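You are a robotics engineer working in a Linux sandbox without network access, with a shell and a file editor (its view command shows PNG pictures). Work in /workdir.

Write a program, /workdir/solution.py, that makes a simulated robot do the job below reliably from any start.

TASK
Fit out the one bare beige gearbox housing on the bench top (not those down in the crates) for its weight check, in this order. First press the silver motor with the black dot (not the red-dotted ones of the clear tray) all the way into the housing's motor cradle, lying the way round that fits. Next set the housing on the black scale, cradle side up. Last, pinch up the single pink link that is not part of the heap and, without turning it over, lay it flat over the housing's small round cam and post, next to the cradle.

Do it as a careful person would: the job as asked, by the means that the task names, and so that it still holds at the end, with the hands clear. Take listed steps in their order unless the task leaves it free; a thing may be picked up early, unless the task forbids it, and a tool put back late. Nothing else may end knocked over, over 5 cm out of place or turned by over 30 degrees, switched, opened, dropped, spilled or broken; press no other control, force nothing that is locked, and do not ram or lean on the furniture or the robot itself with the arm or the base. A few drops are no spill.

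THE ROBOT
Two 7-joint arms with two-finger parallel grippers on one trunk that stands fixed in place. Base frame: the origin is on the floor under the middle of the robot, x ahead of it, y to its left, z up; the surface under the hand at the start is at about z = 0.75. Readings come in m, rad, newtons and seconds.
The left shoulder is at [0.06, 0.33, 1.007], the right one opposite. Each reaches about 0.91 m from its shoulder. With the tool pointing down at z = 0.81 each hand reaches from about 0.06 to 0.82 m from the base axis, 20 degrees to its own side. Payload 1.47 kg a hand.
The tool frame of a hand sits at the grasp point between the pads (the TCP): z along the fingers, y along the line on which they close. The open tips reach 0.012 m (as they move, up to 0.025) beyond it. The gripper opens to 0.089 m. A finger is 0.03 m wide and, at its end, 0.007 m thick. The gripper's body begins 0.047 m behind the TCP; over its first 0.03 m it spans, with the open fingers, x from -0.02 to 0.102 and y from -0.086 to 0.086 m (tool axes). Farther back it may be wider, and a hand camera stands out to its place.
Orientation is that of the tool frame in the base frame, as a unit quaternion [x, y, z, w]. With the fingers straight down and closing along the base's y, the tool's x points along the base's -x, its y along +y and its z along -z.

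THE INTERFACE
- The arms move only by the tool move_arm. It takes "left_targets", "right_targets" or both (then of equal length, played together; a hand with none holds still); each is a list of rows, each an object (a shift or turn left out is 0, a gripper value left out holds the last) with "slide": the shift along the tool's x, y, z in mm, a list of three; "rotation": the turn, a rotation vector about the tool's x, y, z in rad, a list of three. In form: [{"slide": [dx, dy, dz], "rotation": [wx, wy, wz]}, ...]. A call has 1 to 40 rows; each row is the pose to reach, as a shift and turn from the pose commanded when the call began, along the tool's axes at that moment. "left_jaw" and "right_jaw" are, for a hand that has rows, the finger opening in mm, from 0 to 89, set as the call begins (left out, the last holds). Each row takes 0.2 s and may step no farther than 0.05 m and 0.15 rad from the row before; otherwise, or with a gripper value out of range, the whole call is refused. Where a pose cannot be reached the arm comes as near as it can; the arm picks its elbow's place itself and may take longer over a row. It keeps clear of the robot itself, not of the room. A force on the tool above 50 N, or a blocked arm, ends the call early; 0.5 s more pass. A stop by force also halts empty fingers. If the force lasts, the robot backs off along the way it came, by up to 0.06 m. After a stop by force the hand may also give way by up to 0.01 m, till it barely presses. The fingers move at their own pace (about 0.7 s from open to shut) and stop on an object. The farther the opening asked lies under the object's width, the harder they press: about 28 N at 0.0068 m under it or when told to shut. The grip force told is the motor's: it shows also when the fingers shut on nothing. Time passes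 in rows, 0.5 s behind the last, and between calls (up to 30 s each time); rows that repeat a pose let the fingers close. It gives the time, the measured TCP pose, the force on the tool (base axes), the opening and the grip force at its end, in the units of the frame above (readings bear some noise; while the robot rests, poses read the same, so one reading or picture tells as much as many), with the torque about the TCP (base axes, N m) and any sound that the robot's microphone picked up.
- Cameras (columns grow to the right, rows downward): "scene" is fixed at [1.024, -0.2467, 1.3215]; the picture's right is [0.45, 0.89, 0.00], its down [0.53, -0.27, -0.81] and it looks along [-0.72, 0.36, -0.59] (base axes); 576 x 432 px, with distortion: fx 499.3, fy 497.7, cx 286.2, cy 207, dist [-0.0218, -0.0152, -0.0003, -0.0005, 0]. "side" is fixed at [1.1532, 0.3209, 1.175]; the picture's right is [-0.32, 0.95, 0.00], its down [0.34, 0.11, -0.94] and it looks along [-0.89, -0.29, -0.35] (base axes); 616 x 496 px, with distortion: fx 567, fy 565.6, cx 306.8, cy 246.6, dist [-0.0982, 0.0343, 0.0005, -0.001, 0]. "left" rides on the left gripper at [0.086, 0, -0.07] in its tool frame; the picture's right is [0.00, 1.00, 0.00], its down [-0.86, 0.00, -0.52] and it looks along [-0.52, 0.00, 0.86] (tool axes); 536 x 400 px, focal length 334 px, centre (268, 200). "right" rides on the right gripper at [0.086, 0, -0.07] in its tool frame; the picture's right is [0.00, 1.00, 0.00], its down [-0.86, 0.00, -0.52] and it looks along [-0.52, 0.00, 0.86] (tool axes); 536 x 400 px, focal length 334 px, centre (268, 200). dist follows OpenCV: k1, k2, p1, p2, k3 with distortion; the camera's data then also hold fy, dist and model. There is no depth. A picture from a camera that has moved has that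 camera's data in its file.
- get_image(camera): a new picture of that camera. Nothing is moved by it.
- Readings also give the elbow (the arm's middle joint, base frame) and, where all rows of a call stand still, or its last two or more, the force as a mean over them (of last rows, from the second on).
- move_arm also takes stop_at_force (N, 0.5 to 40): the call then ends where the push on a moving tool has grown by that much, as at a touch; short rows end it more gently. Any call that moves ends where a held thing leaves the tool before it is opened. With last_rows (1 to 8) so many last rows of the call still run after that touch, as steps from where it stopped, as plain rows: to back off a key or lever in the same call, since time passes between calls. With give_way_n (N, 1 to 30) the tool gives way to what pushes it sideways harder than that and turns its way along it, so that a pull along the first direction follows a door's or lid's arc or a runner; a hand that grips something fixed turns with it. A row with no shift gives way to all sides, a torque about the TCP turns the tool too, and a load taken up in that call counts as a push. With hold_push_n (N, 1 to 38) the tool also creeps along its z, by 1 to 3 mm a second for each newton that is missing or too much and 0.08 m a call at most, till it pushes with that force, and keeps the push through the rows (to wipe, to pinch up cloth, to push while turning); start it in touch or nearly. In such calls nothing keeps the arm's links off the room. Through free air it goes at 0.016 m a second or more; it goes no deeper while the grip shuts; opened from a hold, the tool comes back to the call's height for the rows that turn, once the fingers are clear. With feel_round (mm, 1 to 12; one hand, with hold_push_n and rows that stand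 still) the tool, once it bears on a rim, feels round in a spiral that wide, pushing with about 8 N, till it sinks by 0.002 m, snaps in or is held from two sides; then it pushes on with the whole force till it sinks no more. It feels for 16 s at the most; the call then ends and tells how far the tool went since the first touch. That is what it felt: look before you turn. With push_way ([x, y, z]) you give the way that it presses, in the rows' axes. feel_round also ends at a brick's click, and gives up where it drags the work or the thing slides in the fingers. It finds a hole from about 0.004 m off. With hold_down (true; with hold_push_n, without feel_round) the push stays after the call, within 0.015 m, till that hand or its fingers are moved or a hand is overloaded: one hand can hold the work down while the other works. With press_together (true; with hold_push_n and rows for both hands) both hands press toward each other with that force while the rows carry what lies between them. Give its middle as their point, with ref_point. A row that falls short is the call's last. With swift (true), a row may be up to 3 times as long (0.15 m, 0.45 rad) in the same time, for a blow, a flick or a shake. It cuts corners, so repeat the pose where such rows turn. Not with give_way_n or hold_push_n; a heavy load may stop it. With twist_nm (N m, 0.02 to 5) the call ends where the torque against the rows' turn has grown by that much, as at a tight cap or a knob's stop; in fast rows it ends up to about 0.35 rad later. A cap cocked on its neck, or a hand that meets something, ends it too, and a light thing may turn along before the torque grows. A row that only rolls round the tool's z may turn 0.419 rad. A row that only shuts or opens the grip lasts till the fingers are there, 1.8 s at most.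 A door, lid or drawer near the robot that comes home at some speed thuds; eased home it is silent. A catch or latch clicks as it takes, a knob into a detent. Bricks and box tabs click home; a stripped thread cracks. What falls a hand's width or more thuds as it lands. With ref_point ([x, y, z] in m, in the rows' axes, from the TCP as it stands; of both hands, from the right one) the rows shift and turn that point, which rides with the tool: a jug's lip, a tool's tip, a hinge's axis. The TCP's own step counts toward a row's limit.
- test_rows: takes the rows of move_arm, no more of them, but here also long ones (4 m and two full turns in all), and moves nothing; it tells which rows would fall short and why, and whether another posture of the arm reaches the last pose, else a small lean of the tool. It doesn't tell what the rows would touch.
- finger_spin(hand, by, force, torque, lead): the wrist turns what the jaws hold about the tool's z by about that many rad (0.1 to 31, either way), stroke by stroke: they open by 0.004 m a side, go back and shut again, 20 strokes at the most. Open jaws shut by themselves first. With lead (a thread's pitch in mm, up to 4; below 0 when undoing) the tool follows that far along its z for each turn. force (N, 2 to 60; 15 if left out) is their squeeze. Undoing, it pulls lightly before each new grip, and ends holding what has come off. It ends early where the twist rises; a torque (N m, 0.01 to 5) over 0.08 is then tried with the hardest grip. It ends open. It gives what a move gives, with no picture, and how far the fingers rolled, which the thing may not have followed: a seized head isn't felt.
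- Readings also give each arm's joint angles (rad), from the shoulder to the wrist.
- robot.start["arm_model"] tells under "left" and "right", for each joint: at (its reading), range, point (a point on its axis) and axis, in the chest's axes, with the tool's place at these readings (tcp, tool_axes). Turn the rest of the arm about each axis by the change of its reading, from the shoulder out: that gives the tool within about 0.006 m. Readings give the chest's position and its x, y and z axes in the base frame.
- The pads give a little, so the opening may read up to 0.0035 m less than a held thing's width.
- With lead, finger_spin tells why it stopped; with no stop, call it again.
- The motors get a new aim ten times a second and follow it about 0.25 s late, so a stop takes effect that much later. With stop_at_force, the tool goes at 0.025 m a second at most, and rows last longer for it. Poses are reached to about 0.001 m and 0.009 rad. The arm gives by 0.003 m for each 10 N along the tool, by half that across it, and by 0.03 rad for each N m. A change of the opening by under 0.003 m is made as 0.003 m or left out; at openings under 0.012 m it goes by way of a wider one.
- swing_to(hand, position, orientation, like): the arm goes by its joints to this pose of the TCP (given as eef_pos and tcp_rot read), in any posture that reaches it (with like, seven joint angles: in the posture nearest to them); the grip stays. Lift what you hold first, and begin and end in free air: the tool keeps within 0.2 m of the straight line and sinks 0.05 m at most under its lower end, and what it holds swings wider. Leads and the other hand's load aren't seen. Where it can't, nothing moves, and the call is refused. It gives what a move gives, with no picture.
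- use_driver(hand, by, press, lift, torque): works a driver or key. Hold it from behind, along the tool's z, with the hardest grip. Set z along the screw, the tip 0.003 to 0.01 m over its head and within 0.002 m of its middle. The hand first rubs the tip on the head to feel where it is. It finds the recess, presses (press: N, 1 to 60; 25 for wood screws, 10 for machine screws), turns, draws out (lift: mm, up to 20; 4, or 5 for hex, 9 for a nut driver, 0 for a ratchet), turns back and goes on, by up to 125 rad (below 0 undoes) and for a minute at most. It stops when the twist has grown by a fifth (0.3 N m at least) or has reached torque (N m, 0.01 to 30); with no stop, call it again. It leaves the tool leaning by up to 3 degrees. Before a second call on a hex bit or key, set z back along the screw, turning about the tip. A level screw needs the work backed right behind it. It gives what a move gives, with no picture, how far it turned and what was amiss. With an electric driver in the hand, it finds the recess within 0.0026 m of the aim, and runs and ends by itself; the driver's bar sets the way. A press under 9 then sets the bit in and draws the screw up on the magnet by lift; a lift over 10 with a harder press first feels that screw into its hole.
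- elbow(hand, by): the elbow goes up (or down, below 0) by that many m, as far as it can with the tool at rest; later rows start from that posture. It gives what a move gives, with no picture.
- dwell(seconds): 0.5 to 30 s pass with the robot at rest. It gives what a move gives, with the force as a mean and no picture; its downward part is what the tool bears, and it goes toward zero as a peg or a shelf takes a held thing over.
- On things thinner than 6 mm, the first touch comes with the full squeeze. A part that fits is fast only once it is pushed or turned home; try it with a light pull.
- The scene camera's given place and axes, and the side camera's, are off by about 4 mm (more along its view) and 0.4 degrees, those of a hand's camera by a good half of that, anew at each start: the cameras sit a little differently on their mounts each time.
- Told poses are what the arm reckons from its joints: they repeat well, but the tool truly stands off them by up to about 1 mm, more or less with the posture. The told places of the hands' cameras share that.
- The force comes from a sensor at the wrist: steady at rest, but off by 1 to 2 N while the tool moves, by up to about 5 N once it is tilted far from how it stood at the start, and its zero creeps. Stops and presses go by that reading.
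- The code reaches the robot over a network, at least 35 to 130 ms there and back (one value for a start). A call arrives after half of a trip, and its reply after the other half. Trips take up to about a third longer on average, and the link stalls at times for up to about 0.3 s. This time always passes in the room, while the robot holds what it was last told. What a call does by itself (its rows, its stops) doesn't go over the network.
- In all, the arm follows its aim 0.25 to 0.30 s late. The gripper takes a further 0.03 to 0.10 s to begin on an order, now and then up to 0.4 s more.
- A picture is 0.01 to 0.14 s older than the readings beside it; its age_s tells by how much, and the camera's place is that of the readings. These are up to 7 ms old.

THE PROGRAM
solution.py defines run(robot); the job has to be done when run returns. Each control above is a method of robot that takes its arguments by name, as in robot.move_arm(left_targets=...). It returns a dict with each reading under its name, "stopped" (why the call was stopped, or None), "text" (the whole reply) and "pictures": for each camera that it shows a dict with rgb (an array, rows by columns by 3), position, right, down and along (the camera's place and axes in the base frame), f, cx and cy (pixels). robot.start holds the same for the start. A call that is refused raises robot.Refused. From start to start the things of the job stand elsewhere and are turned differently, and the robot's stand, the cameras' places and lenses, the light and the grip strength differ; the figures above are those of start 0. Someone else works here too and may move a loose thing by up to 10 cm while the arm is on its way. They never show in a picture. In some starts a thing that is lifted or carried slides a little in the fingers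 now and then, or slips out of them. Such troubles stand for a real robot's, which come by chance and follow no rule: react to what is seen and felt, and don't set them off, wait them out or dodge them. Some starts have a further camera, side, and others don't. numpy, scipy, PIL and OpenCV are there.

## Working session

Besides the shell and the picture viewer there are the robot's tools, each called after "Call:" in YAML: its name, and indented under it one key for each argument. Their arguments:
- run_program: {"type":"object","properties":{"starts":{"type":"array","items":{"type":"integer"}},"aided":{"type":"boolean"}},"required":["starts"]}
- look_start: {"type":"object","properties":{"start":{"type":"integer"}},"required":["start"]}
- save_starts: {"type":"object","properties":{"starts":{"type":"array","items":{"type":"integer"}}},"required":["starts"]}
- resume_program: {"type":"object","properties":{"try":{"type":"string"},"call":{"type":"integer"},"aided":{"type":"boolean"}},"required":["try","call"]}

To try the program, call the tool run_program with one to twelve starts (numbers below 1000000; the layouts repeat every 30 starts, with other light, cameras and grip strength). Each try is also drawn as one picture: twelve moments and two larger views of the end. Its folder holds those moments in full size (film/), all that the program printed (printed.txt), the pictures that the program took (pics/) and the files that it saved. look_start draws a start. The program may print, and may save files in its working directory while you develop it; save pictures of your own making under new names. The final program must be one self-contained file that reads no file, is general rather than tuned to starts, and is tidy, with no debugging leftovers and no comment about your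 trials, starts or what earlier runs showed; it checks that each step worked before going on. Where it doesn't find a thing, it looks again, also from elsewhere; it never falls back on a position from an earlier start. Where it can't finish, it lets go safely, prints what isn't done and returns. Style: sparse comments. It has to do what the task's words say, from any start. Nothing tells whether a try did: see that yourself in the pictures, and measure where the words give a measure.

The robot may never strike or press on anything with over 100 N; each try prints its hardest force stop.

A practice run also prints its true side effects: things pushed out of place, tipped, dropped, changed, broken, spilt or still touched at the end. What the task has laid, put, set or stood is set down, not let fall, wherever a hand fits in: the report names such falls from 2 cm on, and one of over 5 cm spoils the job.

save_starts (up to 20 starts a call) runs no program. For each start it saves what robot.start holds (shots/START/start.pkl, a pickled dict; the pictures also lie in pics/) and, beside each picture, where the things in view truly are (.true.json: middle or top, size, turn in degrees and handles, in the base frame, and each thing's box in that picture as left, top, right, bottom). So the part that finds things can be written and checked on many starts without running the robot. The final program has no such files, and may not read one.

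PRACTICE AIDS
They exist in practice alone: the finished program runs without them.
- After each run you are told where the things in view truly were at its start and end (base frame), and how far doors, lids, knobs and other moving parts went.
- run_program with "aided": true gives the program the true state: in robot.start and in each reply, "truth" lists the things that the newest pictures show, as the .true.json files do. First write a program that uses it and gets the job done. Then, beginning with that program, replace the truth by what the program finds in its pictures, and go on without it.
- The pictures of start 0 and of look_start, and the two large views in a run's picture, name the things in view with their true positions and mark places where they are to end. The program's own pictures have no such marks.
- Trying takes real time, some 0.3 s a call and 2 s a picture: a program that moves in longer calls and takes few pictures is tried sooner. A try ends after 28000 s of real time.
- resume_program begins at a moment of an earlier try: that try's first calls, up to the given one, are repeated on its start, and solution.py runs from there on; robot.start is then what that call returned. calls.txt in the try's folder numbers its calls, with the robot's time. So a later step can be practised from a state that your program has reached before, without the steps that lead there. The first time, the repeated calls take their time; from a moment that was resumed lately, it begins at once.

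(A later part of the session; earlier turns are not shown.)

```bash
cd /workdir/dev; cat q5_job.py
```

```text
# ---------------------------------------------------------------- the job

class Belief:
    """Where a narrow opening may lie about its expected place, given the places that didn't enter it."""

    def __init__(self, part):
        self.places = np.stack(np.meshgrid(*[np.arange(-1.2, 1.21, 0.1)] * 2), -1).reshape(-1, 2)
        self.window = np.array(part.window)
        self.weights = (1 + np.sum((self.places / part.doubt) ** 2, 1) / 4) ** -3

    def enters(self, offsets):
        return np.exp(-0.7 * np.sum((offsets / self.window) ** 2, -1) ** 1.5)

    def rule_out(self, place):
        self.weights *= 1 - 0.85 * self.enters(self.places - place)

    def aim(self):
        return self.places[(self.enters(self.places[:, None] - self.places) @ self.weights).argmax()]


class Job:
    LOOKOUTS = [(400, 150, 340), (400, -80, 340), (400, 330, 340), (540, 60, 340), (540, -200, 340),
                *[(x, y, 240) for x in (330, 450, 570) for y in (-220, -60, 100, 260, 400) if (x, y) != (570, 400)]]

    def __init__(self, robot):
        self.hands = [Hand(robot, "left"), Hand(robot, "right")]
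        self.bench = Bench()
        self.undone = list(STEPS)

    def hand_for(self, *poses):
        """The nearest hand that reaches all of poses, or None."""
        able = [hand for hand in self.hands if all(hand.reaches(pose[:3, 3]) for pose in poses)]
        return min(able, default=None, key=lambda hand: max(np.hypot(*(p[:2, 3] - hand.shoulder)) for p in poses))

    def call_on(self, pose, hand=None):
        """Make a hand ready to work at pose, with the other one out of the way."""
        hand = hand or self.hand_for(pose) or self.hands[pose[1, 3] < 0]
        for other in self.hands:
            if other is not hand:
                other.park()
        if hand.correction is None:
            hand.calibrate()
        return hand

    def survey(self, x, y, height):
        hand = self.call_on(flat(x, y, TABLE, 0))
        hand.go(overhead(x, y, height), jaw=89)
        view = hand.look()
        self.bench.note(view)
        return view

    def lookouts(self, near):
        if near is None:
            return self.LOOKOUTS
        x, y = np.clip(near[:2, 3], (320, -300), (620, 420))
        return [(x - 15, y, 320)] + sorted(self.LOOKOUTS, key=lambda s: np.hypot(s[0] - x, s[1] - y) - s[2])

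    def search(self, part):
        """Look for the part from above, beginning where it was last seen."""
        for spot in self.lookouts(self.bench.parts.pop(part, None)):
            view = self.survey(*spot)
            pose = part.spot(view, (TABLE, PAN) if self.bench.scale is not None else (TABLE,))
            if pose is not None:
                level = self.bench.level_at(pose)
                pose = flat(*view.ground(view.project(apply(pose, (0, 0, part.top))), level + part.top)[:2], level, yaw_of(pose))
                self.bench.parts[part] = pose
                log("RES found", part.name, six(pose))
                return pose
        raise LookupError("the %s is nowhere to be seen" % part.name)

    def search_scale(self):
        for spot in self.lookouts(self.bench.scale if self.bench.scale is not None else flat(600, -120, PAN, 0)):
            scale = find_scale(self.survey(*spot))
            if scale is not None and np.hypot(*(scale[:2, 3] - spot[:2])) > 35:
                scale = find_scale(self.survey(scale[0, 3] - 15, scale[1, 3], 320))
            if scale is not None:
                self.bench.scale = scale
                log("RES scale", six(scale))
                return
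        raise LookupError("the scale is nowhere to be seen")

    def in_the_way(self, part, pose):
        """Solids of the parts that sit on the housing and hide some of it."""
        if part is not HOUSING:
            return []
        return [s for other, step in ((MOTOR, PRESS), (LINK, LAY)) if step not in self.undone
                for s in other.solids(pose @ other.seat)]

    def follow(self, view, part, pose, others=()):
        """The part's pose, by a picture taken near where it was; None if it isn't there."""
        start = levelled(pose, self.bench.level_at(pose))
        pose, share = part.fit(view, start, others=[*others, *self.in_the_way(part, pose)])
        log("follow", part.name, six(pose), share)
        return pose if share > part.fair else part.spot(view, [start[2, 3]])

    def approach(self, part, goal=None):
        """Bring a hand, open, over the part, from the side that also suits goal. Gives hand, grip and view."""
        pose = self.bench.parts.get(part)
        for _ in range(6):
            pose = self.search(part) if pose is None else pose
            stops = [pose] if goal is None or self.hand_for(pose, goal) is None else [pose, goal]
            hand = self.call_on(pose, self.hand_for(*stops))
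            grip = min((part.grip, part.grip @ flat(0, 0, 0, np.pi)),
                       key=lambda grip: max(abs(hand.twist(stop @ grip)) for stop in stops))
            hand.go(raised(levelled(pose) @ grip, 27), jaw=part.gape)
            view = hand.look()
            aimed, pose = pose, self.follow(view, part, pose)
            if pose is not None:
                self.bench.parts[part] = pose
                if spacing(pose, aimed) < 6 and abs(wrap(yaw_of(pose) - yaw_of(aimed))) < 0.15:
                    return hand, grip, view
        raise Trouble("the %s doesn't stay in sight" % part.name)

    def pick(self, part, goal):
        hand, grip, view = self.approach(part, goal)
        pose = self.bench.parts[part]
        short = 2.5 if part is LINK else 0
        hand.step(inv(view.tool) @ raised(pose @ grip, short), pace=10, stop_at_force=4)
        if hand.stopped and hand.pose[2, 3] > (pose @ grip)[2, 3] + short + 1.5:
            raise Trouble("the fingers met something beside the %s" % part.name)
        if part is LINK:
            # The finger tips have to bear on the surface, or they ride over the thin link.
            hand.touch(8)
            hand.lift(-1.5)
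        hand.jaws(part.width - 9)
        hand.part, hand.held = part, inv(grip)
        view = hand.look()
        start = levelled(view.tool @ hand.held)
        if part is LINK:
            start[2, 3] = apply(view.tool, (0, 0, tip_reach(hand.opening) + 0.3))[2]
        pose, share = part.fit(view, start, (5, 5, part.depth_doubt, 0.002, 0.002, 0.3), others=self.in_the_way(part, start))
        log("RES picked", part.name, hand.opening, hand.squeeze, six(inv(start) @ pose), share)
        if hand.squeeze < 5 or abs(hand.opening - part.width) > 2.5 or share < part.fair:
            hand.part = None
            hand.jaws(part.gape)
            raise Trouble("the %s wasn't gripped well" % part.name)
        hand.held = inv(view.tool) @ pose
        self.bench.vacate(part)
        return hand

    def carry(self, hand, goal, watch=True):
        """Take the held part slowly and low to above goal, looking at it on the way."""
        part, start = hand.part, hand.pose @ hand.held
        points = self.bench.route(start[:3, 3], goal[:3, 3], part)
        run = np.r_[0, np.cumsum(np.linalg.norm(np.diff(points[:, :2], axis=0), axis=1))]
        yaws = yaw_of(start) + hand.turn_to(goal @ inv(hand.held)) * run / max(run[-1], 1e-6)
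        path = np.c_[points, yaws]
        length = np.r_[0, np.cumsum(np.linalg.norm(np.diff(path, axis=0) * (1, 1, 1, 100), axis=1))]
        marks = np.linspace(0, length[-1], int(length[-1] / 8) + 2)[1:]
        path = np.stack([np.interp(marks, length, column) for column in path.T], -1)
        for leg in np.array_split(path, len(path) // 16 + 1):
            hand.run([inv(hand.pose) @ flat(*point) @ inv(hand.held) for point in [*leg, leg[-1]]])
            stopped = hand.stopped
            if watch or stopped:
                pose = hand.check_hold(hand.look())
                if part is HOUSING:
                    hand.held = inv(hand.pose) @ pose
            if stopped:
                raise Trouble("the arm was stopped while it carried the %s" % part.name)

    def set_down(self, hand, goal):
        part = hand.part
        self.carry(hand, goal, watch=part is HOUSING)
        drop = (hand.pose @ hand.held)[2, 3] - goal[2, 3]
        hand.touch(drop + 5)
        hand.jaws(part.gape)
        hand.part = None
        self.bench.parts[part] = goal
        hand.lift(27, pace=10)

    def bring(self, part, goal):
        """Pick the part up with a hand that reaches goal; the other hand brings it nearer if need be."""
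        hand = self.pick(part, goal)
        if not hand.reaches(goal[:3, 3]):
            self.set_down(hand, self.bench.free_spot(hand.pose @ hand.held, part, self.hands))
            hand = self.pick(part, goal)
        return hand

    def insert(self, hand):
        """Lower the held part into its seat, steering by sight and trying again where it catches."""
        part, key = hand.part, np.array(hand.part.key)
        housing = self.bench.parts[HOUSING]
        belief, depth_errors = Belief(part), []
        aim, steered, idle = belief.aim(), 0, hand.push
        for _ in range(120):
            view = hand.look()
            pose = hand.check_hold(view)
            housing = self.follow(view, HOUSING, housing, part.solids(pose))
            if housing is None:
                raise Trouble("the housing has been moved")
            self.bench.parts[HOUSING] = housing
            seat = housing @ part.seat
            offset = apply(inv(seat) @ pose, key) - key
            # Errors of depth lie along the line of sight; they show when the part catches on the rim.
            ray = apply(inv(seat), view.camera[:3, 3]) - key - offset
            caught = hand.push > idle + 1.2 and abs(offset[2] - part.rim) < 1.5
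            if caught:
                depth_errors.append(offset[2] - part.rim)
            offset -= ray / ray[2] * np.median([0.0] + 2 * depth_errors)
            miss = np.r_[aim - offset[:2], 0]
            turn = wrap(yaw_of(seat) - yaw_of(pose))
            log("RES ins", offset, "aim", aim, "turn", np.degrees(turn), "push", hand.push - idle, "CAUGHT" if caught else "")
            if offset[2] < part.rim - 1.5:
                return
            if caught:
                belief.rule_out(offset[:2] - ray[:2] / ray[2] * (offset[2] - part.rim))
                aim, steered = belief.aim(), 0
                hand.lift(1 + round((hand.push - idle) / 2.5))
            elif hand.push > idle + 3:
                raise Trouble("something is in the way of the %s" % part.name)
            elif np.linalg.norm(miss) > 3 or offset[2] > part.rim + 3:
                height = part.rim + 1.3 if np.linalg.norm(miss) < 3 else offset[2]
                if np.linalg.norm(miss) > 15:
                    self.carry(hand, seat)
                else:
                    hand.step(inv(view.tool) @ seat @ frame((*aim, height)) @ inv(inv(view.tool) @ pose), pace=5)
            elif steered < 5 and offset[2] > part.rim + 0.25 and (np.linalg.norm(miss[:2] / part.window) > 0.55 or abs(turn) > 0.022):
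                self.steer(hand, view.tool, apply(pose, key), seat[:3, :3] @ miss, turn)
                steered += 1
            else:
                hand.lift(-1)
        raise Trouble("the %s doesn't go in" % part.name)

    @staticmethod
    def steer(hand, tool, point, shift, turn):
        """Move point by shift. The arm moves in steps of 1 mm, so less than that is done by leaning the tool."""
        lever = point[2] - tool[2, 3]
        lean = -lever * tool[:3, 2] * (1, 1, 0)
        if np.linalg.norm(shift + lean) > 1.0 or abs(turn) > 0.022:
            upright = pointing_down(*tool[:3, 3], yaw_of(tool))
            about = point - lean
            hand.step(inv(tool) @ frame(point + shift) @ flat(0, 0, 0, turn) @ frame(-about) @ upright)
        else:
            hand.step(frame(rotvec=tool[:3, :3].T @ np.cross(UP, shift) / lever))

    def seated(self, view, part, housing):
        """The part's pose relative to its seat, or None if it isn't seen there."""
        seat = housing @ part.seat
        pose, share = part.fit(view, seat, part.seat_play, (6, 4, 2.5, 1.5, 1.5))
        log("RES seated?", part.name, six(inv(seat) @ pose), share)
        return inv(seat) @ pose if share > part.fair else None

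    def inspect(self):
        """Look at the housing from close by and note which steps are still to do."""
        _, _, view = self.approach(HOUSING)
        housing = self.bench.parts[HOUSING]
        motor, link = (self.seated(view, part, housing) for part in (MOTOR, LINK))
        self.motor_in = motor is not None and np.hypot(*motor[:2, 3]) < 1.2 and tilt_of(motor) < 0.2
        done = {PRESS: self.motor_in and self.presses > 0 and motor[2, 3] < (0.6 if self.presses < 3 else 1.2),
                WEIGH: spacing(housing, self.bench.scale) < 20,
                LAY: link is not None and np.hypot(*link[:2, 3]) < 1.2 and abs(yaw_of(link)) < 0.12}
        self.undone = [step for step in STEPS if not done[step]]
        log("RES inspect", six(housing), done.values())

    def fit_motor(self):
        if not self.motor_in:
            self.presses = 0
            hand = self.bring(MOTOR, self.bench.parts[HOUSING] @ MOTOR.seat)
            self.carry(hand, self.bench.parts[HOUSING] @ MOTOR.seat)
            self.insert(hand)
            hand.touch(3)
            hand.jaws(MOTOR.width + 5.5)
            hand.part = None
            hand.lift(20, pace=10)
            return
        housing = self.bench.parts[HOUSING]
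        hand = self.call_on(housing)
        # Nearly shut, the fingers stand across the motor's top, clear of the boss beside it.
        tips = [housing @ MOTOR.seat @ flat(-2, (3, -1, 7)[self.presses % 3], 25 + tip_reach(8), yaw) @ DOWN for yaw in (0, np.pi)]
        hand.go(raised(min(tips, key=lambda pose: abs(hand.twist(pose))), 5), jaw=8)
        view = hand.look()
        seen = self.follow(view, HOUSING, housing, MOTOR.solids(housing @ MOTOR.seat))
        if seen is None or spacing(seen, housing) > 3 or abs(wrap(yaw_of(seen) - yaw_of(housing))) > 0.05:
            raise Trouble("the housing has been moved")
        hand.step(inv(view.tool) @ seen @ inv(housing) @ min(tips, key=lambda pose: abs(hand.twist(pose))))
        hand.touch(14)
        hand.step(np.eye(4), rest=5, hold_push_n=32 if self.presses == 0 else 37)
        self.presses += 1
        hand.lift(30, pace=10)

    def weigh(self):
        self.search_scale()
        goal = self.bench.scale @ flat(0, 0, 0, np.pi)
        self.set_down(self.bring(HOUSING, goal), goal)

    def lay_link(self):
        hand = self.bring(LINK, self.bench.parts[HOUSING] @ LINK.seat)
        self.carry(hand, self.bench.parts[HOUSING] @ LINK.seat)
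        self.insert(hand)
        hand.touch(5)
        hand.jaws(LINK.width + 5)
        hand.part = None
        hand.lift(20, pace=10)

    def let_go(self):
        """After trouble: set down whatever is still held and get the fingers clear."""
        for hand in self.hands:
            part = hand.part
            if part is not None:
                pose = hand.pose @ hand.held
                try:
                    if hand.squeeze > 5:
                        self.set_down(hand, self.bench.free_spot(pose, part, [hand]))
                except Trouble:
                    pose = hand.pose @ hand.held
                    if hand.squeeze > 5:
                        hand.touch(50)
                        hand.jaws(part.gape)
                if hand.part is not None:
                    hand.part = None
                    self.bench.parts[part] = levelled(pose, self.bench.level_at(pose))
            if hand.pose[2, 3] < 820:
                hand.lift(30, pace=10)

    def work(self):
        self.presses = 0
        self.search_scale()
        actions = {PRESS: self.fit_motor, WEIGH: self.weigh, LAY: self.lay_link}
        for _ in range(30):
            try:
                self.inspect()
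                if not self.undone:
                    return
                actions[self.undone[0]]()
            except Trouble as trouble:
                print("Trying again:", trouble)
                log("RES TROUBLE", trouble)
                self.let_go()


def run(robot):
    job = Job(robot)
    try:
        job.work()
    except (LookupError, Trouble, robot.Refused) as error:
        print("Giving up:", error)
        job.let_go()
    for hand in job.hands:
        if hand.pose[2, 3] < hand.SAFE:
            hand.lift(hand.SAFE + 40 - hand.pose[2, 3])
    for step in job.undone:
        print("Not done:", step)
```

Call:
run_program:
  starts: [13]

```text
start 13: the program ran to its end; ended at 219 s after 193 calls; force stops 0; side effects: none; picture: runs/020_start13/film.png
truly, at the start (base frame, m): bare housing middle [0.391, 0.18, 0.761], turned -59.0 degrees; parts scale pan top [0.577, -0.07, 0.768], turned 90.0 degrees; crank link middle [0.333, 0.028, 0.752], turned 97.0 degrees; cam and post top [0.412, 0.176, 0.765], turned -59.0 degrees; parts scale middle [0.595, -0.07, 0.759], turned 90.0 degrees; reject dish middle [0.54, 0.135, 0.762], turned 90.0 degrees; rubber stamp middle [0.65, -0.22, 0.789], turned -180.0 degrees; black-dotted motor middle [0.443, 0.08, 0.757], turned 90.0 degrees; marker pen middle [0.61, 0.13, 0.759], turned 102.0 degrees; ink pad middle [0.575, -0.325, 0.758], turned 90.0 degrees; parts scale tare button middle [0.681, -0.015, 0.769], slid to -0.0 (shut 0.0, open 0.002); toy motor middle [0.725, 0.182, 0.772], turned 92.0 degrees; toy motor middle [0.725, 0.156, 0.772], turned 91.0 degrees; toy motor middle [0.726, 0.132, 0.772], turned 93.0 degrees; toy motor middle [0.727, 0.107, 0.772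], turned 92.0 degrees; toy motor middle [0.767, 0.208, 0.772], turned 91.0 degrees
truly, at the end (base frame, m): bare housing middle [0.581, -0.065, 0.779], turned -178.0 degrees; parts scale pan top [0.577, -0.07, 0.768], turned 90.0 degrees; crank link middle [0.568, -0.082, 0.785], turned -178.0 degrees; cam and post top [0.567, -0.081, 0.783], turned -178.0 degrees; black-dotted motor middle [0.598, -0.101, 0.777], turned -178.0 degrees; parts scale middle [0.595, -0.07, 0.759], turned 90.0 degrees; parts scale tare button middle [0.681, -0.015, 0.769], slid to -0.0 (shut 0.0, open 0.002); rubber stamp middle [0.65, -0.22, 0.789], turned -180.0 degrees; piece counter middle [0.75, 0.015, 0.759], turned 90.0 degrees; contact arm middle [0.806, -0.1, 0.826], turned to 100.0 degrees (shut -4.0, open 100.0); count key middle [0.768, 0.006, 0.768], slid to -0.0 (shut 0.0, open 0.002); marker pen middle [0.61, 0.13, 0.759], turned 102.0 degrees; zero key middle [0.768, 0.03, 0.768], slid to -0.0 (shut 0.0, open 0.002); reject dish middle [0.54, 0.135, 0.762], turned 90.0 degrees; toy motor middle [0.727, 0.107, 0.772], turned 92.0 degrees; toy motor middle [0.726, 0.132, 0.772], turned 93.0 degrees
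truly, parts that move: parts scale tare button slides from 0 (shut) to 2 (open) mm: -0 at the start, -0 to -0 on the way, -0 at the end; contact arm turns from -4 (shut) to 100 (open) degrees: 100 at the start, 100 to 100 on the way, 100 at the end; count key slides from 0 (shut) to 2 (open) mm: -0 at the start, -0 to -0 on the way, -0 at the end; zero key slides from 0 (shut) to 2 (open) mm: -0 at the start, -0 to -0 on the way, -0 at the end
```

```bash
cd /workdir/runs/020_start13; grep RES log.txt; cat printed.txt
```

```text
RES calibrated right [ 0.12 -0.45 -2.13 -0.15 -0.04  0.2 ] 1.00
RES scale [580.92 -67.14 768.     0.     0.     3.04]
RES calibrated left [-2.2   0.75 -1.36  0.16  0.23 -0.03] 1.00
RES found housing [390.73 179.73 750.     0.     0.   -58.95]
RES seated? motor [-0.   -0.03 -4.51 10.92 -2.57  2.  ] 0.26
RES seated? link [-0.63 -1.67  0.    0.   -0.   -1.26] 0.04
RES inspect [390.98 180.   749.33  -0.03   0.01 -58.88] dict_values([False, np.False_, False])
RES found motor [442.56  80.12 750.     0.     0.    90.56]
RES picked motor 36.40 23.50 [-0.3  -0.13 -1.05  0.01  0.01 -0.07] 0.96
RES ins [-0.48  0.96 21.66] aim [0. 0.] turn -0.10 push 0.00 
RES ins [ 0.57 -1.16 10.76] aim [0. 0.] turn -0.04 push 0.10 
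RES ins [ 0.37  0.39 10.77] aim [0. 0.] turn -0.13 push 0.40 
RES ins [-0.98  0.6  10.58] aim [0. 0.] turn -0.15 push 0.00 
RES ins [ 0.03 -0.35 10.72] aim [0. 0.] turn 0.43 push 0.20 
RES ins [ 0.01 -0.19 10.65] aim [0. 0.] turn 0.45 push 0.00 
RES ins [ 0.33  0.2  10.84] aim [0. 0.] turn 0.51 push 0.20 
RES ins [0.19 0.1  9.62] aim [0. 0.] turn 0.38 push 0.20 
RES ins [0.27 0.15 9.4 ] aim [0. 0.] turn 0.36 push 2.10 CAUGHT
RES ins [ 0.23  0.   10.23] aim [ 0.  -0.1] turn 0.36 push 0.20 
RES ins [ 0.19  0.08 10.25] aim [ 0.  -0.1] turn 0.49 push 0.20 
RES ins [ 0.28 -0.02 10.88] aim [ 0.  -0.1] turn 0.55 push 0.00 
RES ins [ 0.04 -0.26  9.66] aim [ 0.  -0.1] turn 0.56 push 0.20 
RES ins [-0.31 -0.11  9.3 ] aim [ 0.  -0.1] turn 0.67 push 0.30 
RES ins [0.28 0.11 9.2 ] aim [ 0.  -0.1] turn 0.63 push 2.30 CAUGHT
RES ins [ 0.26  0.1  11.05] aim [ 0.  -0.1] turn 0.52 push -0.10 
RES ins [ 0.38  0.13 11.11] aim [ 0.  -0.1] turn 0.65 push 0.30 
RES ins [-1.01 -0.48 10.86] aim [ 0.  -0.1] turn -0.21 push 0.30 
RES ins [ 0.71 -0.02 10.91] aim [ 0.  -0.1] turn -0.06 push 0.20 
RES ins [-0.01  0.05 10.96] aim [ 0.  -0.1] turn -0.24 push 0.20 
RES ins [-0.29 -0.32 10.74] aim [ 0.  -0.1] turn -0.23 push 0.10 
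RES ins [-0.16 -0.12  9.7 ] aim [ 0.  -0.1] turn -0.26 push 0.30 
RES ins [-0.27 -0.21  8.54] aim [ 0.  -0.1] turn -0.29 push 0.50 
RES ins [-0.22 -0.19  7.52] aim [ 0.  -0.1] turn -0.22 push 0.50 
RES seated? motor [ 0.   -0.01  1.3  -0.12  0.1   0.46] 0.90
RES seated? link [ 0.26 -1.51  0.    0.    0.    0.76] 0.05
RES inspect [391.23 180.13 749.36  -0.02  -0.04 -58.65] dict_values([False, np.False_, False])
RES seated? motor [ 0.   -0.01 -0.01  0.6   0.33  0.33] 0.91
RES seated? link [ -0.26  -0.86   0.     0.01  -0.02 -13.05] 0.04
RES inspect [391.1  180.36 749.37  -0.01  -0.03 -58.47] dict_values([np.True_, np.False_, False])
RES scale [579.75 -65.59 768.     0.     0.     2.25]
RES picked housing 52.00 23.30 [-0.22  0.21  0.16 -0.18  0.03  0.12] 0.82
RES seated? motor [ 0.    0.   -0.45  0.24 -0.4   0.2 ] 0.85
RES seated? link [-0.31  0.44  0.    0.03 -0.01 10.31] 0.07
RES inspect [ 579.82  -66.39  768.38    0.02   -0.09 -177.93] dict_values([np.True_, np.True_, False])
RES found link [333.63  28.01 750.     0.     0.    97.44]
RES picked link 29.20 23.40 [-0.05  1.92  0.    0.01 -0.    0.58] 0.82
RES ins [0.54 0.32 9.96] aim [0. 0.] turn -0.45 push 0.00 
RES ins [-1.01 -0.13  4.96] aim [0. 0.] turn -0.40 push 0.40 
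RES ins [ 0.87 -0.11  4.63] aim [0. 0.] turn -0.01 push 0.10 
RES ins [ 0.22 -0.21  5.82] aim [0. 0.] turn -0.29 push 0.40 
RES ins [-0.68 -0.06  5.53] aim [0. 0.] turn 0.23 push 0.20 
RES ins [0.69 0.35 5.01] aim [0. 0.] turn 0.38 push 0.20 
RES ins [-1.17  0.07  5.76] aim [0. 0.] turn -0.20 push -0.10 
RES ins [-0.75 -0.02  4.37] aim [0. 0.] turn -0.43 push 0.00 
RES ins [-0.81  0.07  3.48] aim [0. 0.] turn 0.27 push 0.10 
RES ins [-0.79 -0.24  3.55] aim [0. 0.] turn -0.63 push 2.20 CAUGHT
RES ins [-0.29  0.03  3.98] aim [0. 0.] turn -0.59 push 0.00 
RES ins [-0.58 -0.06  4.44] aim [0. 0.] turn -0.22 push 0.00 
RES ins [ 0.17 -0.3   4.05] aim [0. 0.] turn -0.94 push 0.10 
RES ins [ 0.07 -0.1   3.94] aim [0. 0.] turn -0.73 push 0.10 
RES ins [0.03 0.11 2.74] aim [0. 0.] turn 0.06 push 0.00 
RES ins [ 0.11 -0.03  1.8 ] aim [0. 0.] turn -0.26 push 0.20 
RES seated? motor [ 0.01  0.   -0.48  0.09 -0.03  0.61] 0.84
RES seated? link [-0.01  0.62  0.    0.5  -0.31 -0.83] 0.76
RES inspect [ 579.64  -66.34  768.14   -0.01   -0.09 -177.88] dict_values([np.True_, np.True_, np.True_])
```

View /workdir/runs/020_start13/film.png

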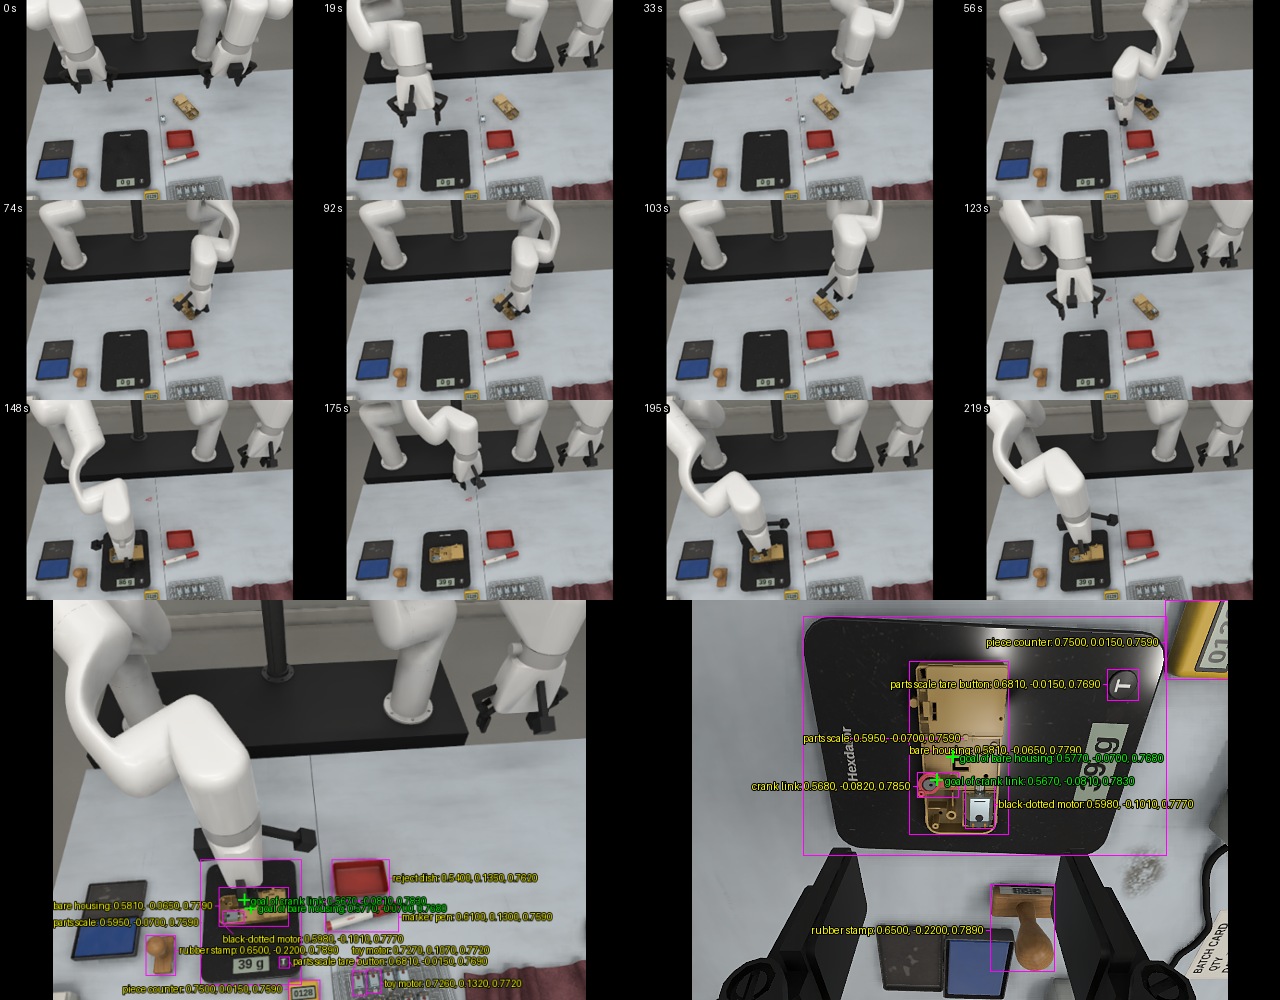

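Call:
run_program:
  starts: [0,2,21,1,3,4]

```text
start 0: the program ran to its end; ended at 228 s after 186 calls; force stops 0; side effects: none; picture: runs/021_start0/film.png
truly, at the start (base frame, m): bare housing middle [0.428, 0.337, 0.761], turned 81.0 degrees; parts scale pan top [0.577, -0.07, 0.768], turned 90.0 degrees; crank link middle [0.36, 0.056, 0.752], turned -154.0 degrees; cam and post top [0.415, 0.354, 0.765], turned 81.0 degrees; black-dotted motor middle [0.443, 0.08, 0.757], turned 90.0 degrees; parts scale middle [0.595, -0.07, 0.759], turned 90.0 degrees; reject dish middle [0.54, 0.135, 0.762], turned 90.0 degrees; parts scale tare button middle [0.681, -0.015, 0.769], slid to -0.0 (shut 0.0, open 0.002); marker pen middle [0.61, 0.13, 0.759], turned 102.0 degrees; rubber stamp middle [0.65, -0.22, 0.789], turned -180.0 degrees; toy motor middle [0.727, 0.106, 0.772], turned 91.0 degrees; piece counter middle [0.75, 0.015, 0.759], turned 90.0 degrees; toy motor middle [0.726, 0.131, 0.772], turned 92.0 degrees; count key middle [0.768, 0.006, 0.768], slid to -0.0 (shut 0.0, open 0.002); zero key middle [0.768, 0.03, 0.768], slid to -0.0 (shut 0.0, open 0.002); toy motor middle [0.725, 0.156, 0.772], turned 91.0 degrees
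truly, at the end (base frame, m): bare housing middle [0.583, -0.067, 0.779], turned -175.0 degrees; parts scale pan top [0.577, -0.07, 0.768], turned 90.0 degrees; crank link middle [0.57, -0.084, 0.785], turned -176.0 degrees; cam and post top [0.569, -0.083, 0.783], turned -175.0 degrees; black-dotted motor middle [0.601, -0.101, 0.777], turned -175.0 degrees; parts scale middle [0.595, -0.07, 0.759], turned 90.0 degrees; parts scale tare button middle [0.681, -0.015, 0.769], slid to -0.0 (shut 0.0, open 0.002); rubber stamp middle [0.65, -0.22, 0.789], turned -180.0 degrees; piece counter middle [0.75, 0.015, 0.759], turned 90.0 degrees; contact arm middle [0.806, -0.1, 0.826], turned to 100.0 degrees (shut -4.0, open 100.0); count key middle [0.768, 0.006, 0.768], slid to -0.0 (shut 0.0, open 0.002); marker pen middle [0.61, 0.13, 0.759], turned 102.0 degrees; zero key middle [0.768, 0.03, 0.768], slid to -0.0 (shut 0.0, open 0.002); reject dish middle [0.54, 0.135, 0.762], turned 90.0 degrees; toy motor middle [0.727, 0.106, 0.772], turned 91.0 degrees; toy motor middle [0.726, 0.131, 0.772], turned 92.0 degrees
truly, parts that move: parts scale tare button slides from 0 (shut) to 2 (open) mm: -0 at the start, -0 to -0 on the way, -0 at the end; count key slides from 0 (shut) to 2 (open) mm: -0 at the start, -0 to -0 on the way, -0 at the end; zero key slides from 0 (shut) to 2 (open) mm: -0 at the start, -0 to -0 on the way, -0 at the end; contact arm turns from -4 (shut) to 100 (open) degrees: 100 at the start, 100 to 100 on the way, 100 at the end

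start 2: the program ran to its end; ended at 262 s after 248 calls; force stops 0; side effects: none; picture: runs/021_start2/film.png
truly, at the start (base frame, m): bare housing middle [0.33, 0.18, 0.761], turned 32.0 degrees; parts scale pan top [0.577, -0.12, 0.768], turned 90.0 degrees; crank link middle [0.397, -0.067, 0.752], turned -157.0 degrees; cam and post top [0.334, 0.201, 0.765], turned 32.0 degrees; reject dish middle [0.54, 0.085, 0.762], turned 90.0 degrees; marker pen middle [0.61, 0.08, 0.759], turned 102.0 degrees; black-dotted motor middle [0.443, 0.03, 0.757], turned 90.0 degrees; parts scale middle [0.595, -0.12, 0.759], turned 90.0 degrees; toy motor middle [0.725, 0.132, 0.772], turned 92.0 degrees; toy motor middle [0.725, 0.106, 0.772], turned 91.0 degrees; toy motor middle [0.726, 0.082, 0.772], turned 93.0 degrees; toy motor middle [0.767, 0.158, 0.772], turned 91.0 degrees; rubber stamp middle [0.65, -0.27, 0.789], turned -180.0 degrees; toy motor middle [0.727, 0.057, 0.772], turned 92.0 degrees; toy motor middle [0.768, 0.133, 0.772], turned 92.0 degrees; toy motor middle [0.768, 0.108, 0.772], turned 91.0 degrees
truly, at the end (base frame, m): bare housing middle [0.582, -0.114, 0.779], turned -178.0 degrees; parts scale pan top [0.577, -0.12, 0.768], turned 90.0 degrees; crank link middle [0.569, -0.131, 0.785], turned -179.0 degrees; cam and post top [0.567, -0.13, 0.783], turned -178.0 degrees; black-dotted motor middle [0.598, -0.149, 0.777], turned -178.0 degrees; parts scale middle [0.595, -0.12, 0.759], turned 90.0 degrees; parts scale tare button middle [0.681, -0.065, 0.769], slid to -0.0 (shut 0.0, open 0.002); rubber stamp middle [0.65, -0.27, 0.789], turned -180.0 degrees; piece counter middle [0.75, -0.035, 0.759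], turned 90.0 degrees; contact arm middle [0.806, -0.15, 0.826], turned to 100.0 degrees (shut -4.0, open 100.0); count key middle [0.768, -0.044, 0.768], slid to -0.0 (shut 0.0, open 0.002); marker pen middle [0.61, 0.08, 0.759], turned 102.0 degrees; zero key middle [0.768, -0.02, 0.768], slid to -0.0 (shut 0.0, open 0.002); reject dish middle [0.54, 0.085, 0.762], turned 90.0 degrees; toy motor middle [0.727, 0.057, 0.772], turned 92.0 degrees; toy motor middle [0.726, 0.082, 0.772], turned 93.0 degrees
truly, parts that move: parts scale tare button slides from 0 (shut) to 2 (open) mm: -0 at the start, -0 to -0 on the way, -0 at the end; contact arm turns from -4 (shut) to 100 (open) degrees: 100 at the start, 100 to 100 on the way, 100 at the end; count key slides from 0 (shut) to 2 (open) mm: -0 at the start, -0 to -0 on the way, -0 at the end; zero key slides from 0 (shut) to 2 (open) mm: -0 at the start, -0 to -0 on the way, -0 at the end
Trying again: the link shifted in the fingers

start 21: the program ran to its end; ended at 87 s after 57 calls; force stops 0; side effects: none; picture: runs/021_start21/film.png
truly, at the start (base frame, m): bare housing middle [0.427, 0.103, 0.761], turned 70.0 degrees; parts scale pan top [0.627, -0.12, 0.768], turned 90.0 degrees; crank link middle [0.414, -0.025, 0.752], turned -150.0 degrees; cam and post top [0.417, 0.122, 0.765], turned 70.0 degrees; reject dish middle [0.59, 0.085, 0.762], turned 90.0 degrees; marker pen middle [0.66, 0.08, 0.759], turned 102.0 degrees; black-dotted motor middle [0.493, 0.03, 0.757], turned 90.0 degrees; toy motor middle [0.775, 0.132, 0.772], turned 92.0 degrees; toy motor middle [0.775, 0.107, 0.772], turned 91.0 degrees; toy motor middle [0.776, 0.082, 0.772], turned 93.0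 degrees; toy motor middle [0.817, 0.158, 0.772], turned 91.0 degrees; toy motor middle [0.777, 0.057, 0.772], turned 92.0 degrees; toy motor middle [0.818, 0.133, 0.772], turned 92.0 degrees; toy motor middle [0.818, 0.108, 0.772], turned 91.0 degrees; toy motor middle [0.819, 0.083, 0.772], turned 93.0 degrees; parts scale middle [0.645, -0.12, 0.759], turned 90.0 degrees
truly, at the end (base frame, m): bare housing middle [0.427, 0.103, 0.761], turned 70.0 degrees; parts scale pan top [0.627, -0.12, 0.768], turned 90.0 degrees; crank link middle [0.414, -0.025, 0.752], turned -150.0 degrees; cam and post top [0.417, 0.122, 0.765], turned 70.0 degrees; black-dotted motor middle [0.493, 0.03, 0.757], turned 90.0 degrees; reject dish middle [0.59, 0.085, 0.762], turned 90.0 degrees; ink pad middle [0.625, -0.375, 0.758], turned 90.0 degrees; marker pen middle [0.66, 0.08, 0.759], turned 102.0 degrees; rubber stamp middle [0.7, -0.27, 0.789], turned -180.0 degrees
truly, parts that move: parts scale tare button slides from 0 (shut) to 2 (open) mm: -0 at the start, -0 to -0 on the way, -0 at the end; count key slides from 0 (shut) to 2 (open) mm: -0 at the start, -0 to -0 on the way, -0 at the end; zero key slides from 0 (shut) to 2 (open) mm: -0 at the start, -0 to -0 on the way, -0 at the end
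Giving up: the left arm fell short of a pose
Not done: press the motor into its cradle
Not done: set the housing on the scale
Not done: lay the link over the cam and post

start 1: the program ran to its end; ended at 228 s after 197 calls; force stops 0; side effects: none; picture: runs/021_start1/film.png
truly, at the start (base frame, m): bare housing middle [0.368, 0.207, 0.761], turned 62.0 degrees; parts scale pan top [0.577, -0.12, 0.768], turned 90.0 degrees; crank link middle [0.414, -0.103, 0.752], turned -56.0 degrees; cam and post top [0.362, 0.227, 0.765], turned 62.0 degrees; parts scale middle [0.595, -0.12, 0.759], turned 90.0 degrees; black-dotted motor middle [0.443, 0.03, 0.757], turned 90.0 degrees; rubber stamp middle [0.65, -0.27, 0.789], turned -180.0 degrees; parts scale tare button middle [0.681, -0.065, 0.769], slid to -0.0 (shut 0.0, open 0.002); ink pad middle [0.575, -0.375, 0.758], turned 90.0 degrees; reject dish middle [0.54, 0.085, 0.762], turned 90.0 degrees; marker pen middle [0.61, 0.08, 0.759], turned 102.0 degrees; contact arm middle [0.806, -0.15, 0.826], turned to 100.0 degrees (shut -4.0, open 100.0); piece counter middle [0.75, -0.035, 0.759], turned 90.0 degrees; count key middle [0.768, -0.044, 0.768], slid to -0.0 (shut 0.0, open 0.002); toy motor middle [0.727, 0.057, 0.772], turned 92.0 degrees; zero key middle [0.768, -0.02, 0.768], slid to -0.0 (shut 0.0, open 0.002)
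truly, at the end (base frame, m): bare housing middle [0.58, -0.108, 0.779], turned -180.0 degrees; parts scale pan top [0.577, -0.12, 0.768], turned 90.0 degrees; crank link middle [0.566, -0.125, 0.785], turned -180.0 degrees; cam and post top [0.565, -0.124, 0.783], turned -180.0 degrees; black-dotted motor middle [0.595, -0.144, 0.777], turned -180.0 degrees; parts scale middle [0.595, -0.12, 0.759], turned 90.0 degrees; parts scale tare button middle [0.681, -0.065, 0.769], slid to -0.0 (shut 0.0, open 0.002); rubber stamp middle [0.65, -0.27, 0.789], turned -180.0 degrees; piece counter middle [0.75, -0.035, 0.759], turned 90.0 degrees; marker pen middle [0.61, 0.08, 0.759], turned 102.0 degrees; count key middle [0.768, -0.044, 0.768], slid to -0.0 (shut 0.0, open 0.002); contact arm middle [0.806, -0.15, 0.826], turned to 100.0 degrees (shut -4.0, open 100.0); reject dish middle [0.54, 0.085, 0.762], turned 90.0 degrees; zero key middle [0.768, -0.02, 0.768], slid to -0.0 (shut 0.0, open 0.002); toy motor middle [0.727, 0.057, 0.772], turned 92.0 degrees; toy motor middle [0.726, 0.082, 0.772], turned 93.0 degrees
truly, parts that move: parts scale tare button slides from 0 (shut) to 2 (open) mm: -0 at the start, -0 to -0 on the way, -0 at the end; contact arm turns from -4 (shut) to 100 (open) degrees: 100 at the start, 100 to 100 on the way, 100 at the end; count key slides from 0 (shut) to 2 (open) mm: -0 at the start, -0 to -0 on the way, -0 at the end; zero key slides from 0 (shut) to 2 (open) mm: -0 at the start, -0 to -0 on the way, -0 at the end

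start 3: the program ran to its end; ended at 526 s after 335 calls; force stops 0; side effects: none; picture: runs/021_start3/film.png
truly, at the start (base frame, m): bare housing middle [0.414, 0.29, 0.761], turned 22.0 degrees; parts scale pan top [0.627, -0.07, 0.768], turned 90.0 degrees; crank link middle [0.468, -0.032, 0.752], turned -57.0 degrees; cam and post top [0.422, 0.31, 0.765], turned 22.0 degrees; black-dotted motor middle [0.493, 0.08, 0.757], turned 90.0 degrees; reject dish middle [0.59, 0.135, 0.762], turned 90.0 degrees; parts scale middle [0.645, -0.07, 0.759], turned 90.0 degrees; marker pen middle [0.66, 0.13, 0.759], turned 102.0 degrees; parts scale tare button middle [0.731, -0.015, 0.769], slid to -0.0 (shut 0.0, open 0.002)
truly, at the end (base frame, m): bare housing middle [0.433, 0.289, 0.761], turned 20.0 degrees; parts scale pan top [0.627, -0.07, 0.768], turned 90.0 degrees; crank link middle [0.468, -0.032, 0.752], turned -57.0 degrees; cam and post top [0.441, 0.309, 0.765], turned 20.0 degrees; black-dotted motor middle [0.44, 0.202, 0.757], turned 45.0 degrees; reject dish middle [0.59, 0.135, 0.762], turned 90.0 degrees; marker pen middle [0.66, 0.13, 0.759], turned 102.0 degrees; toy motor middle [0.775, 0.182, 0.772], turned 92.0 degrees; toy motor middle [0.775, 0.157, 0.772], turned 91.0 degrees; toy motor middle [0.776, 0.132, 0.772], turned 93.0 degrees; parts scale middle [0.645, -0.07, 0.759], turned 90.0 degrees; toy motor middle [0.777, 0.107, 0.772], turned 92.0 degrees; ink pad middle [0.625, -0.325, 0.758], turned 90.0 degrees; parts scale tare button middle [0.731, -0.015, 0.769], slid to -0.0 (shut 0.0, open 0.002); toy motor middle [0.817, 0.208, 0.772], turned 91.0 degrees; toy motor middle [0.818, 0.183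, 0.772], turned 92.0 degrees
truly, parts that move: parts scale tare button slides from 0 (shut) to 2 (open) mm: -0 at the start, -0 to -0 on the way, -0 at the end; contact arm turns from -4 (shut) to 100 (open) degrees: 100 at the start, 100 to 100 on the way, 100 at the end; count key slides from 0 (shut) to 2 (open) mm: -0 at the start, -0 to -0 on the way, -0 at the end; zero key slides from 0 (shut) to 2 (open) mm: -0 at the start, -0 to -0 on the way, -0 at the end
Trying again: the motor left the fingers
Trying again: the fingers met something beside the motor
Trying again: the fingers met something beside the motor
Trying again: the fingers met something beside the motor
Trying again: the fingers met something beside the motor
Trying again: the fingers met something beside the motor
Trying again: the fingers met something beside the motor
Trying again: the fingers met something beside the motor
Trying again: the fingers met something beside the motor
Trying again: the fingers met something beside the motor
Trying again: the fingers met something beside the motor
Trying again: the fingers met something beside the motor
Trying again: the fingers met something beside the motor
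Trying again: the fingers met something beside the motor
Trying again: the fingers met something beside the motor
Trying again: the fingers met something beside the motor
Trying again: the fingers met something beside the motor
Trying again: the fingers met something beside the motor
Trying again: the fingers met something beside the motor
Trying again: the fingers met something beside the motor
Trying again: the fingers met something beside the motor
Trying again: the fingers met something beside the motor
Trying again: the fingers met something beside the motor
Trying again: the fingers met something beside the motor
Trying again: the fingers met something beside the motor
Trying again: the fingers met something beside the motor
Trying again: the fingers met something beside the motor
Trying again: the fingers met something beside the motor
Trying again: the fingers met something beside the motor
Trying again: the fingers met something beside the motor
Not done: press the motor into its cradle
Not done: set the housing on the scale
Not done: lay the link over the cam and post

start 4: the program ran to its end; ended at 307 s after 287 calls; force stops 0; side effects: none; picture: runs/021_start4/film.png
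truly, at the start (base frame, m): bare housing middle [0.399, 0.189, 0.761], turned -82.0 degrees; parts scale pan top [0.627, -0.17, 0.768], turned 90.0 degrees; crank link middle [0.42, -0.079, 0.752], turned 75.0 degrees; cam and post top [0.417, 0.176, 0.765], turned -82.0 degrees; black-dotted motor middle [0.493, -0.02, 0.757], turned 90.0 degrees; parts scale middle [0.645, -0.17, 0.759], turned 90.0 degrees; reject dish middle [0.59, 0.035, 0.762], turned 90.0 degrees; marker pen middle [0.66, 0.03, 0.759], turned 102.0 degrees; parts scale tare button middle [0.731, -0.115, 0.769], slid to -0.0 (shut 0.0, open 0.002); rubber stamp middle [0.7, -0.32, 0.789], turned -180.0 degrees; ink pad middle [0.625, -0.425, 0.758], turned 90.0 degrees; toy motor middle [0.775, 0.081, 0.772], turned 92.0 degrees
truly, at the end (base frame, m): bare housing middle [0.629, -0.157, 0.779], turned -179.0 degrees; parts scale pan top [0.627, -0.17, 0.768], turned 90.0 degrees; crank link middle [0.615, -0.173, 0.785], turned 180.0 degrees; cam and post top [0.614, -0.173, 0.783], turned -179.0 degrees; black-dotted motor middle [0.645, -0.193, 0.777], turned -179.0 degrees; parts scale middle [0.645, -0.17, 0.759], turned 90.0 degrees; parts scale tare button middle [0.731, -0.115, 0.769], slid to -0.0 (shut 0.0, open 0.002); rubber stamp middle [0.7, -0.32, 0.789], turned -180.0 degrees; piece counter middle [0.8, -0.085, 0.759], turned 90.0 degrees; marker pen middle [0.66, 0.03, 0.759], turned 102.0 degrees; count key middle [0.818, -0.094, 0.768], slid to -0.0 (shut 0.0, open 0.002); contact arm middle [0.856, -0.2, 0.826], turned to 100.0 degrees (shut -4.0, open 100.0); reject dish middle [0.59, 0.035, 0.762], turned 90.0 degrees; zero key middle [0.818, -0.07, 0.768],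 slid to -0.0 (shut 0.0, open 0.002); toy motor middle [0.777, 0.006, 0.772], turned 91.0 degrees; toy motor middle [0.776, 0.031, 0.772], turned 92.0 degrees
truly, parts that move: parts scale tare button slides from 0 (shut) to 2 (open) mm: -0 at the start, -0 to -0 on the way, -0 at the end; count key slides from 0 (shut) to 2 (open) mm: -0 at the start, -0 to -0 on the way, -0 at the end; zero key slides from 0 (shut) to 2 (open) mm: -0 at the start, -0 to -0 on the way, -0 at the end; contact arm turns from -4 (shut) to 100 (open) degrees: 100 at the start, 100 to 100 on the way, 100 at the end
Trying again: the left arm fell short of a pose
```

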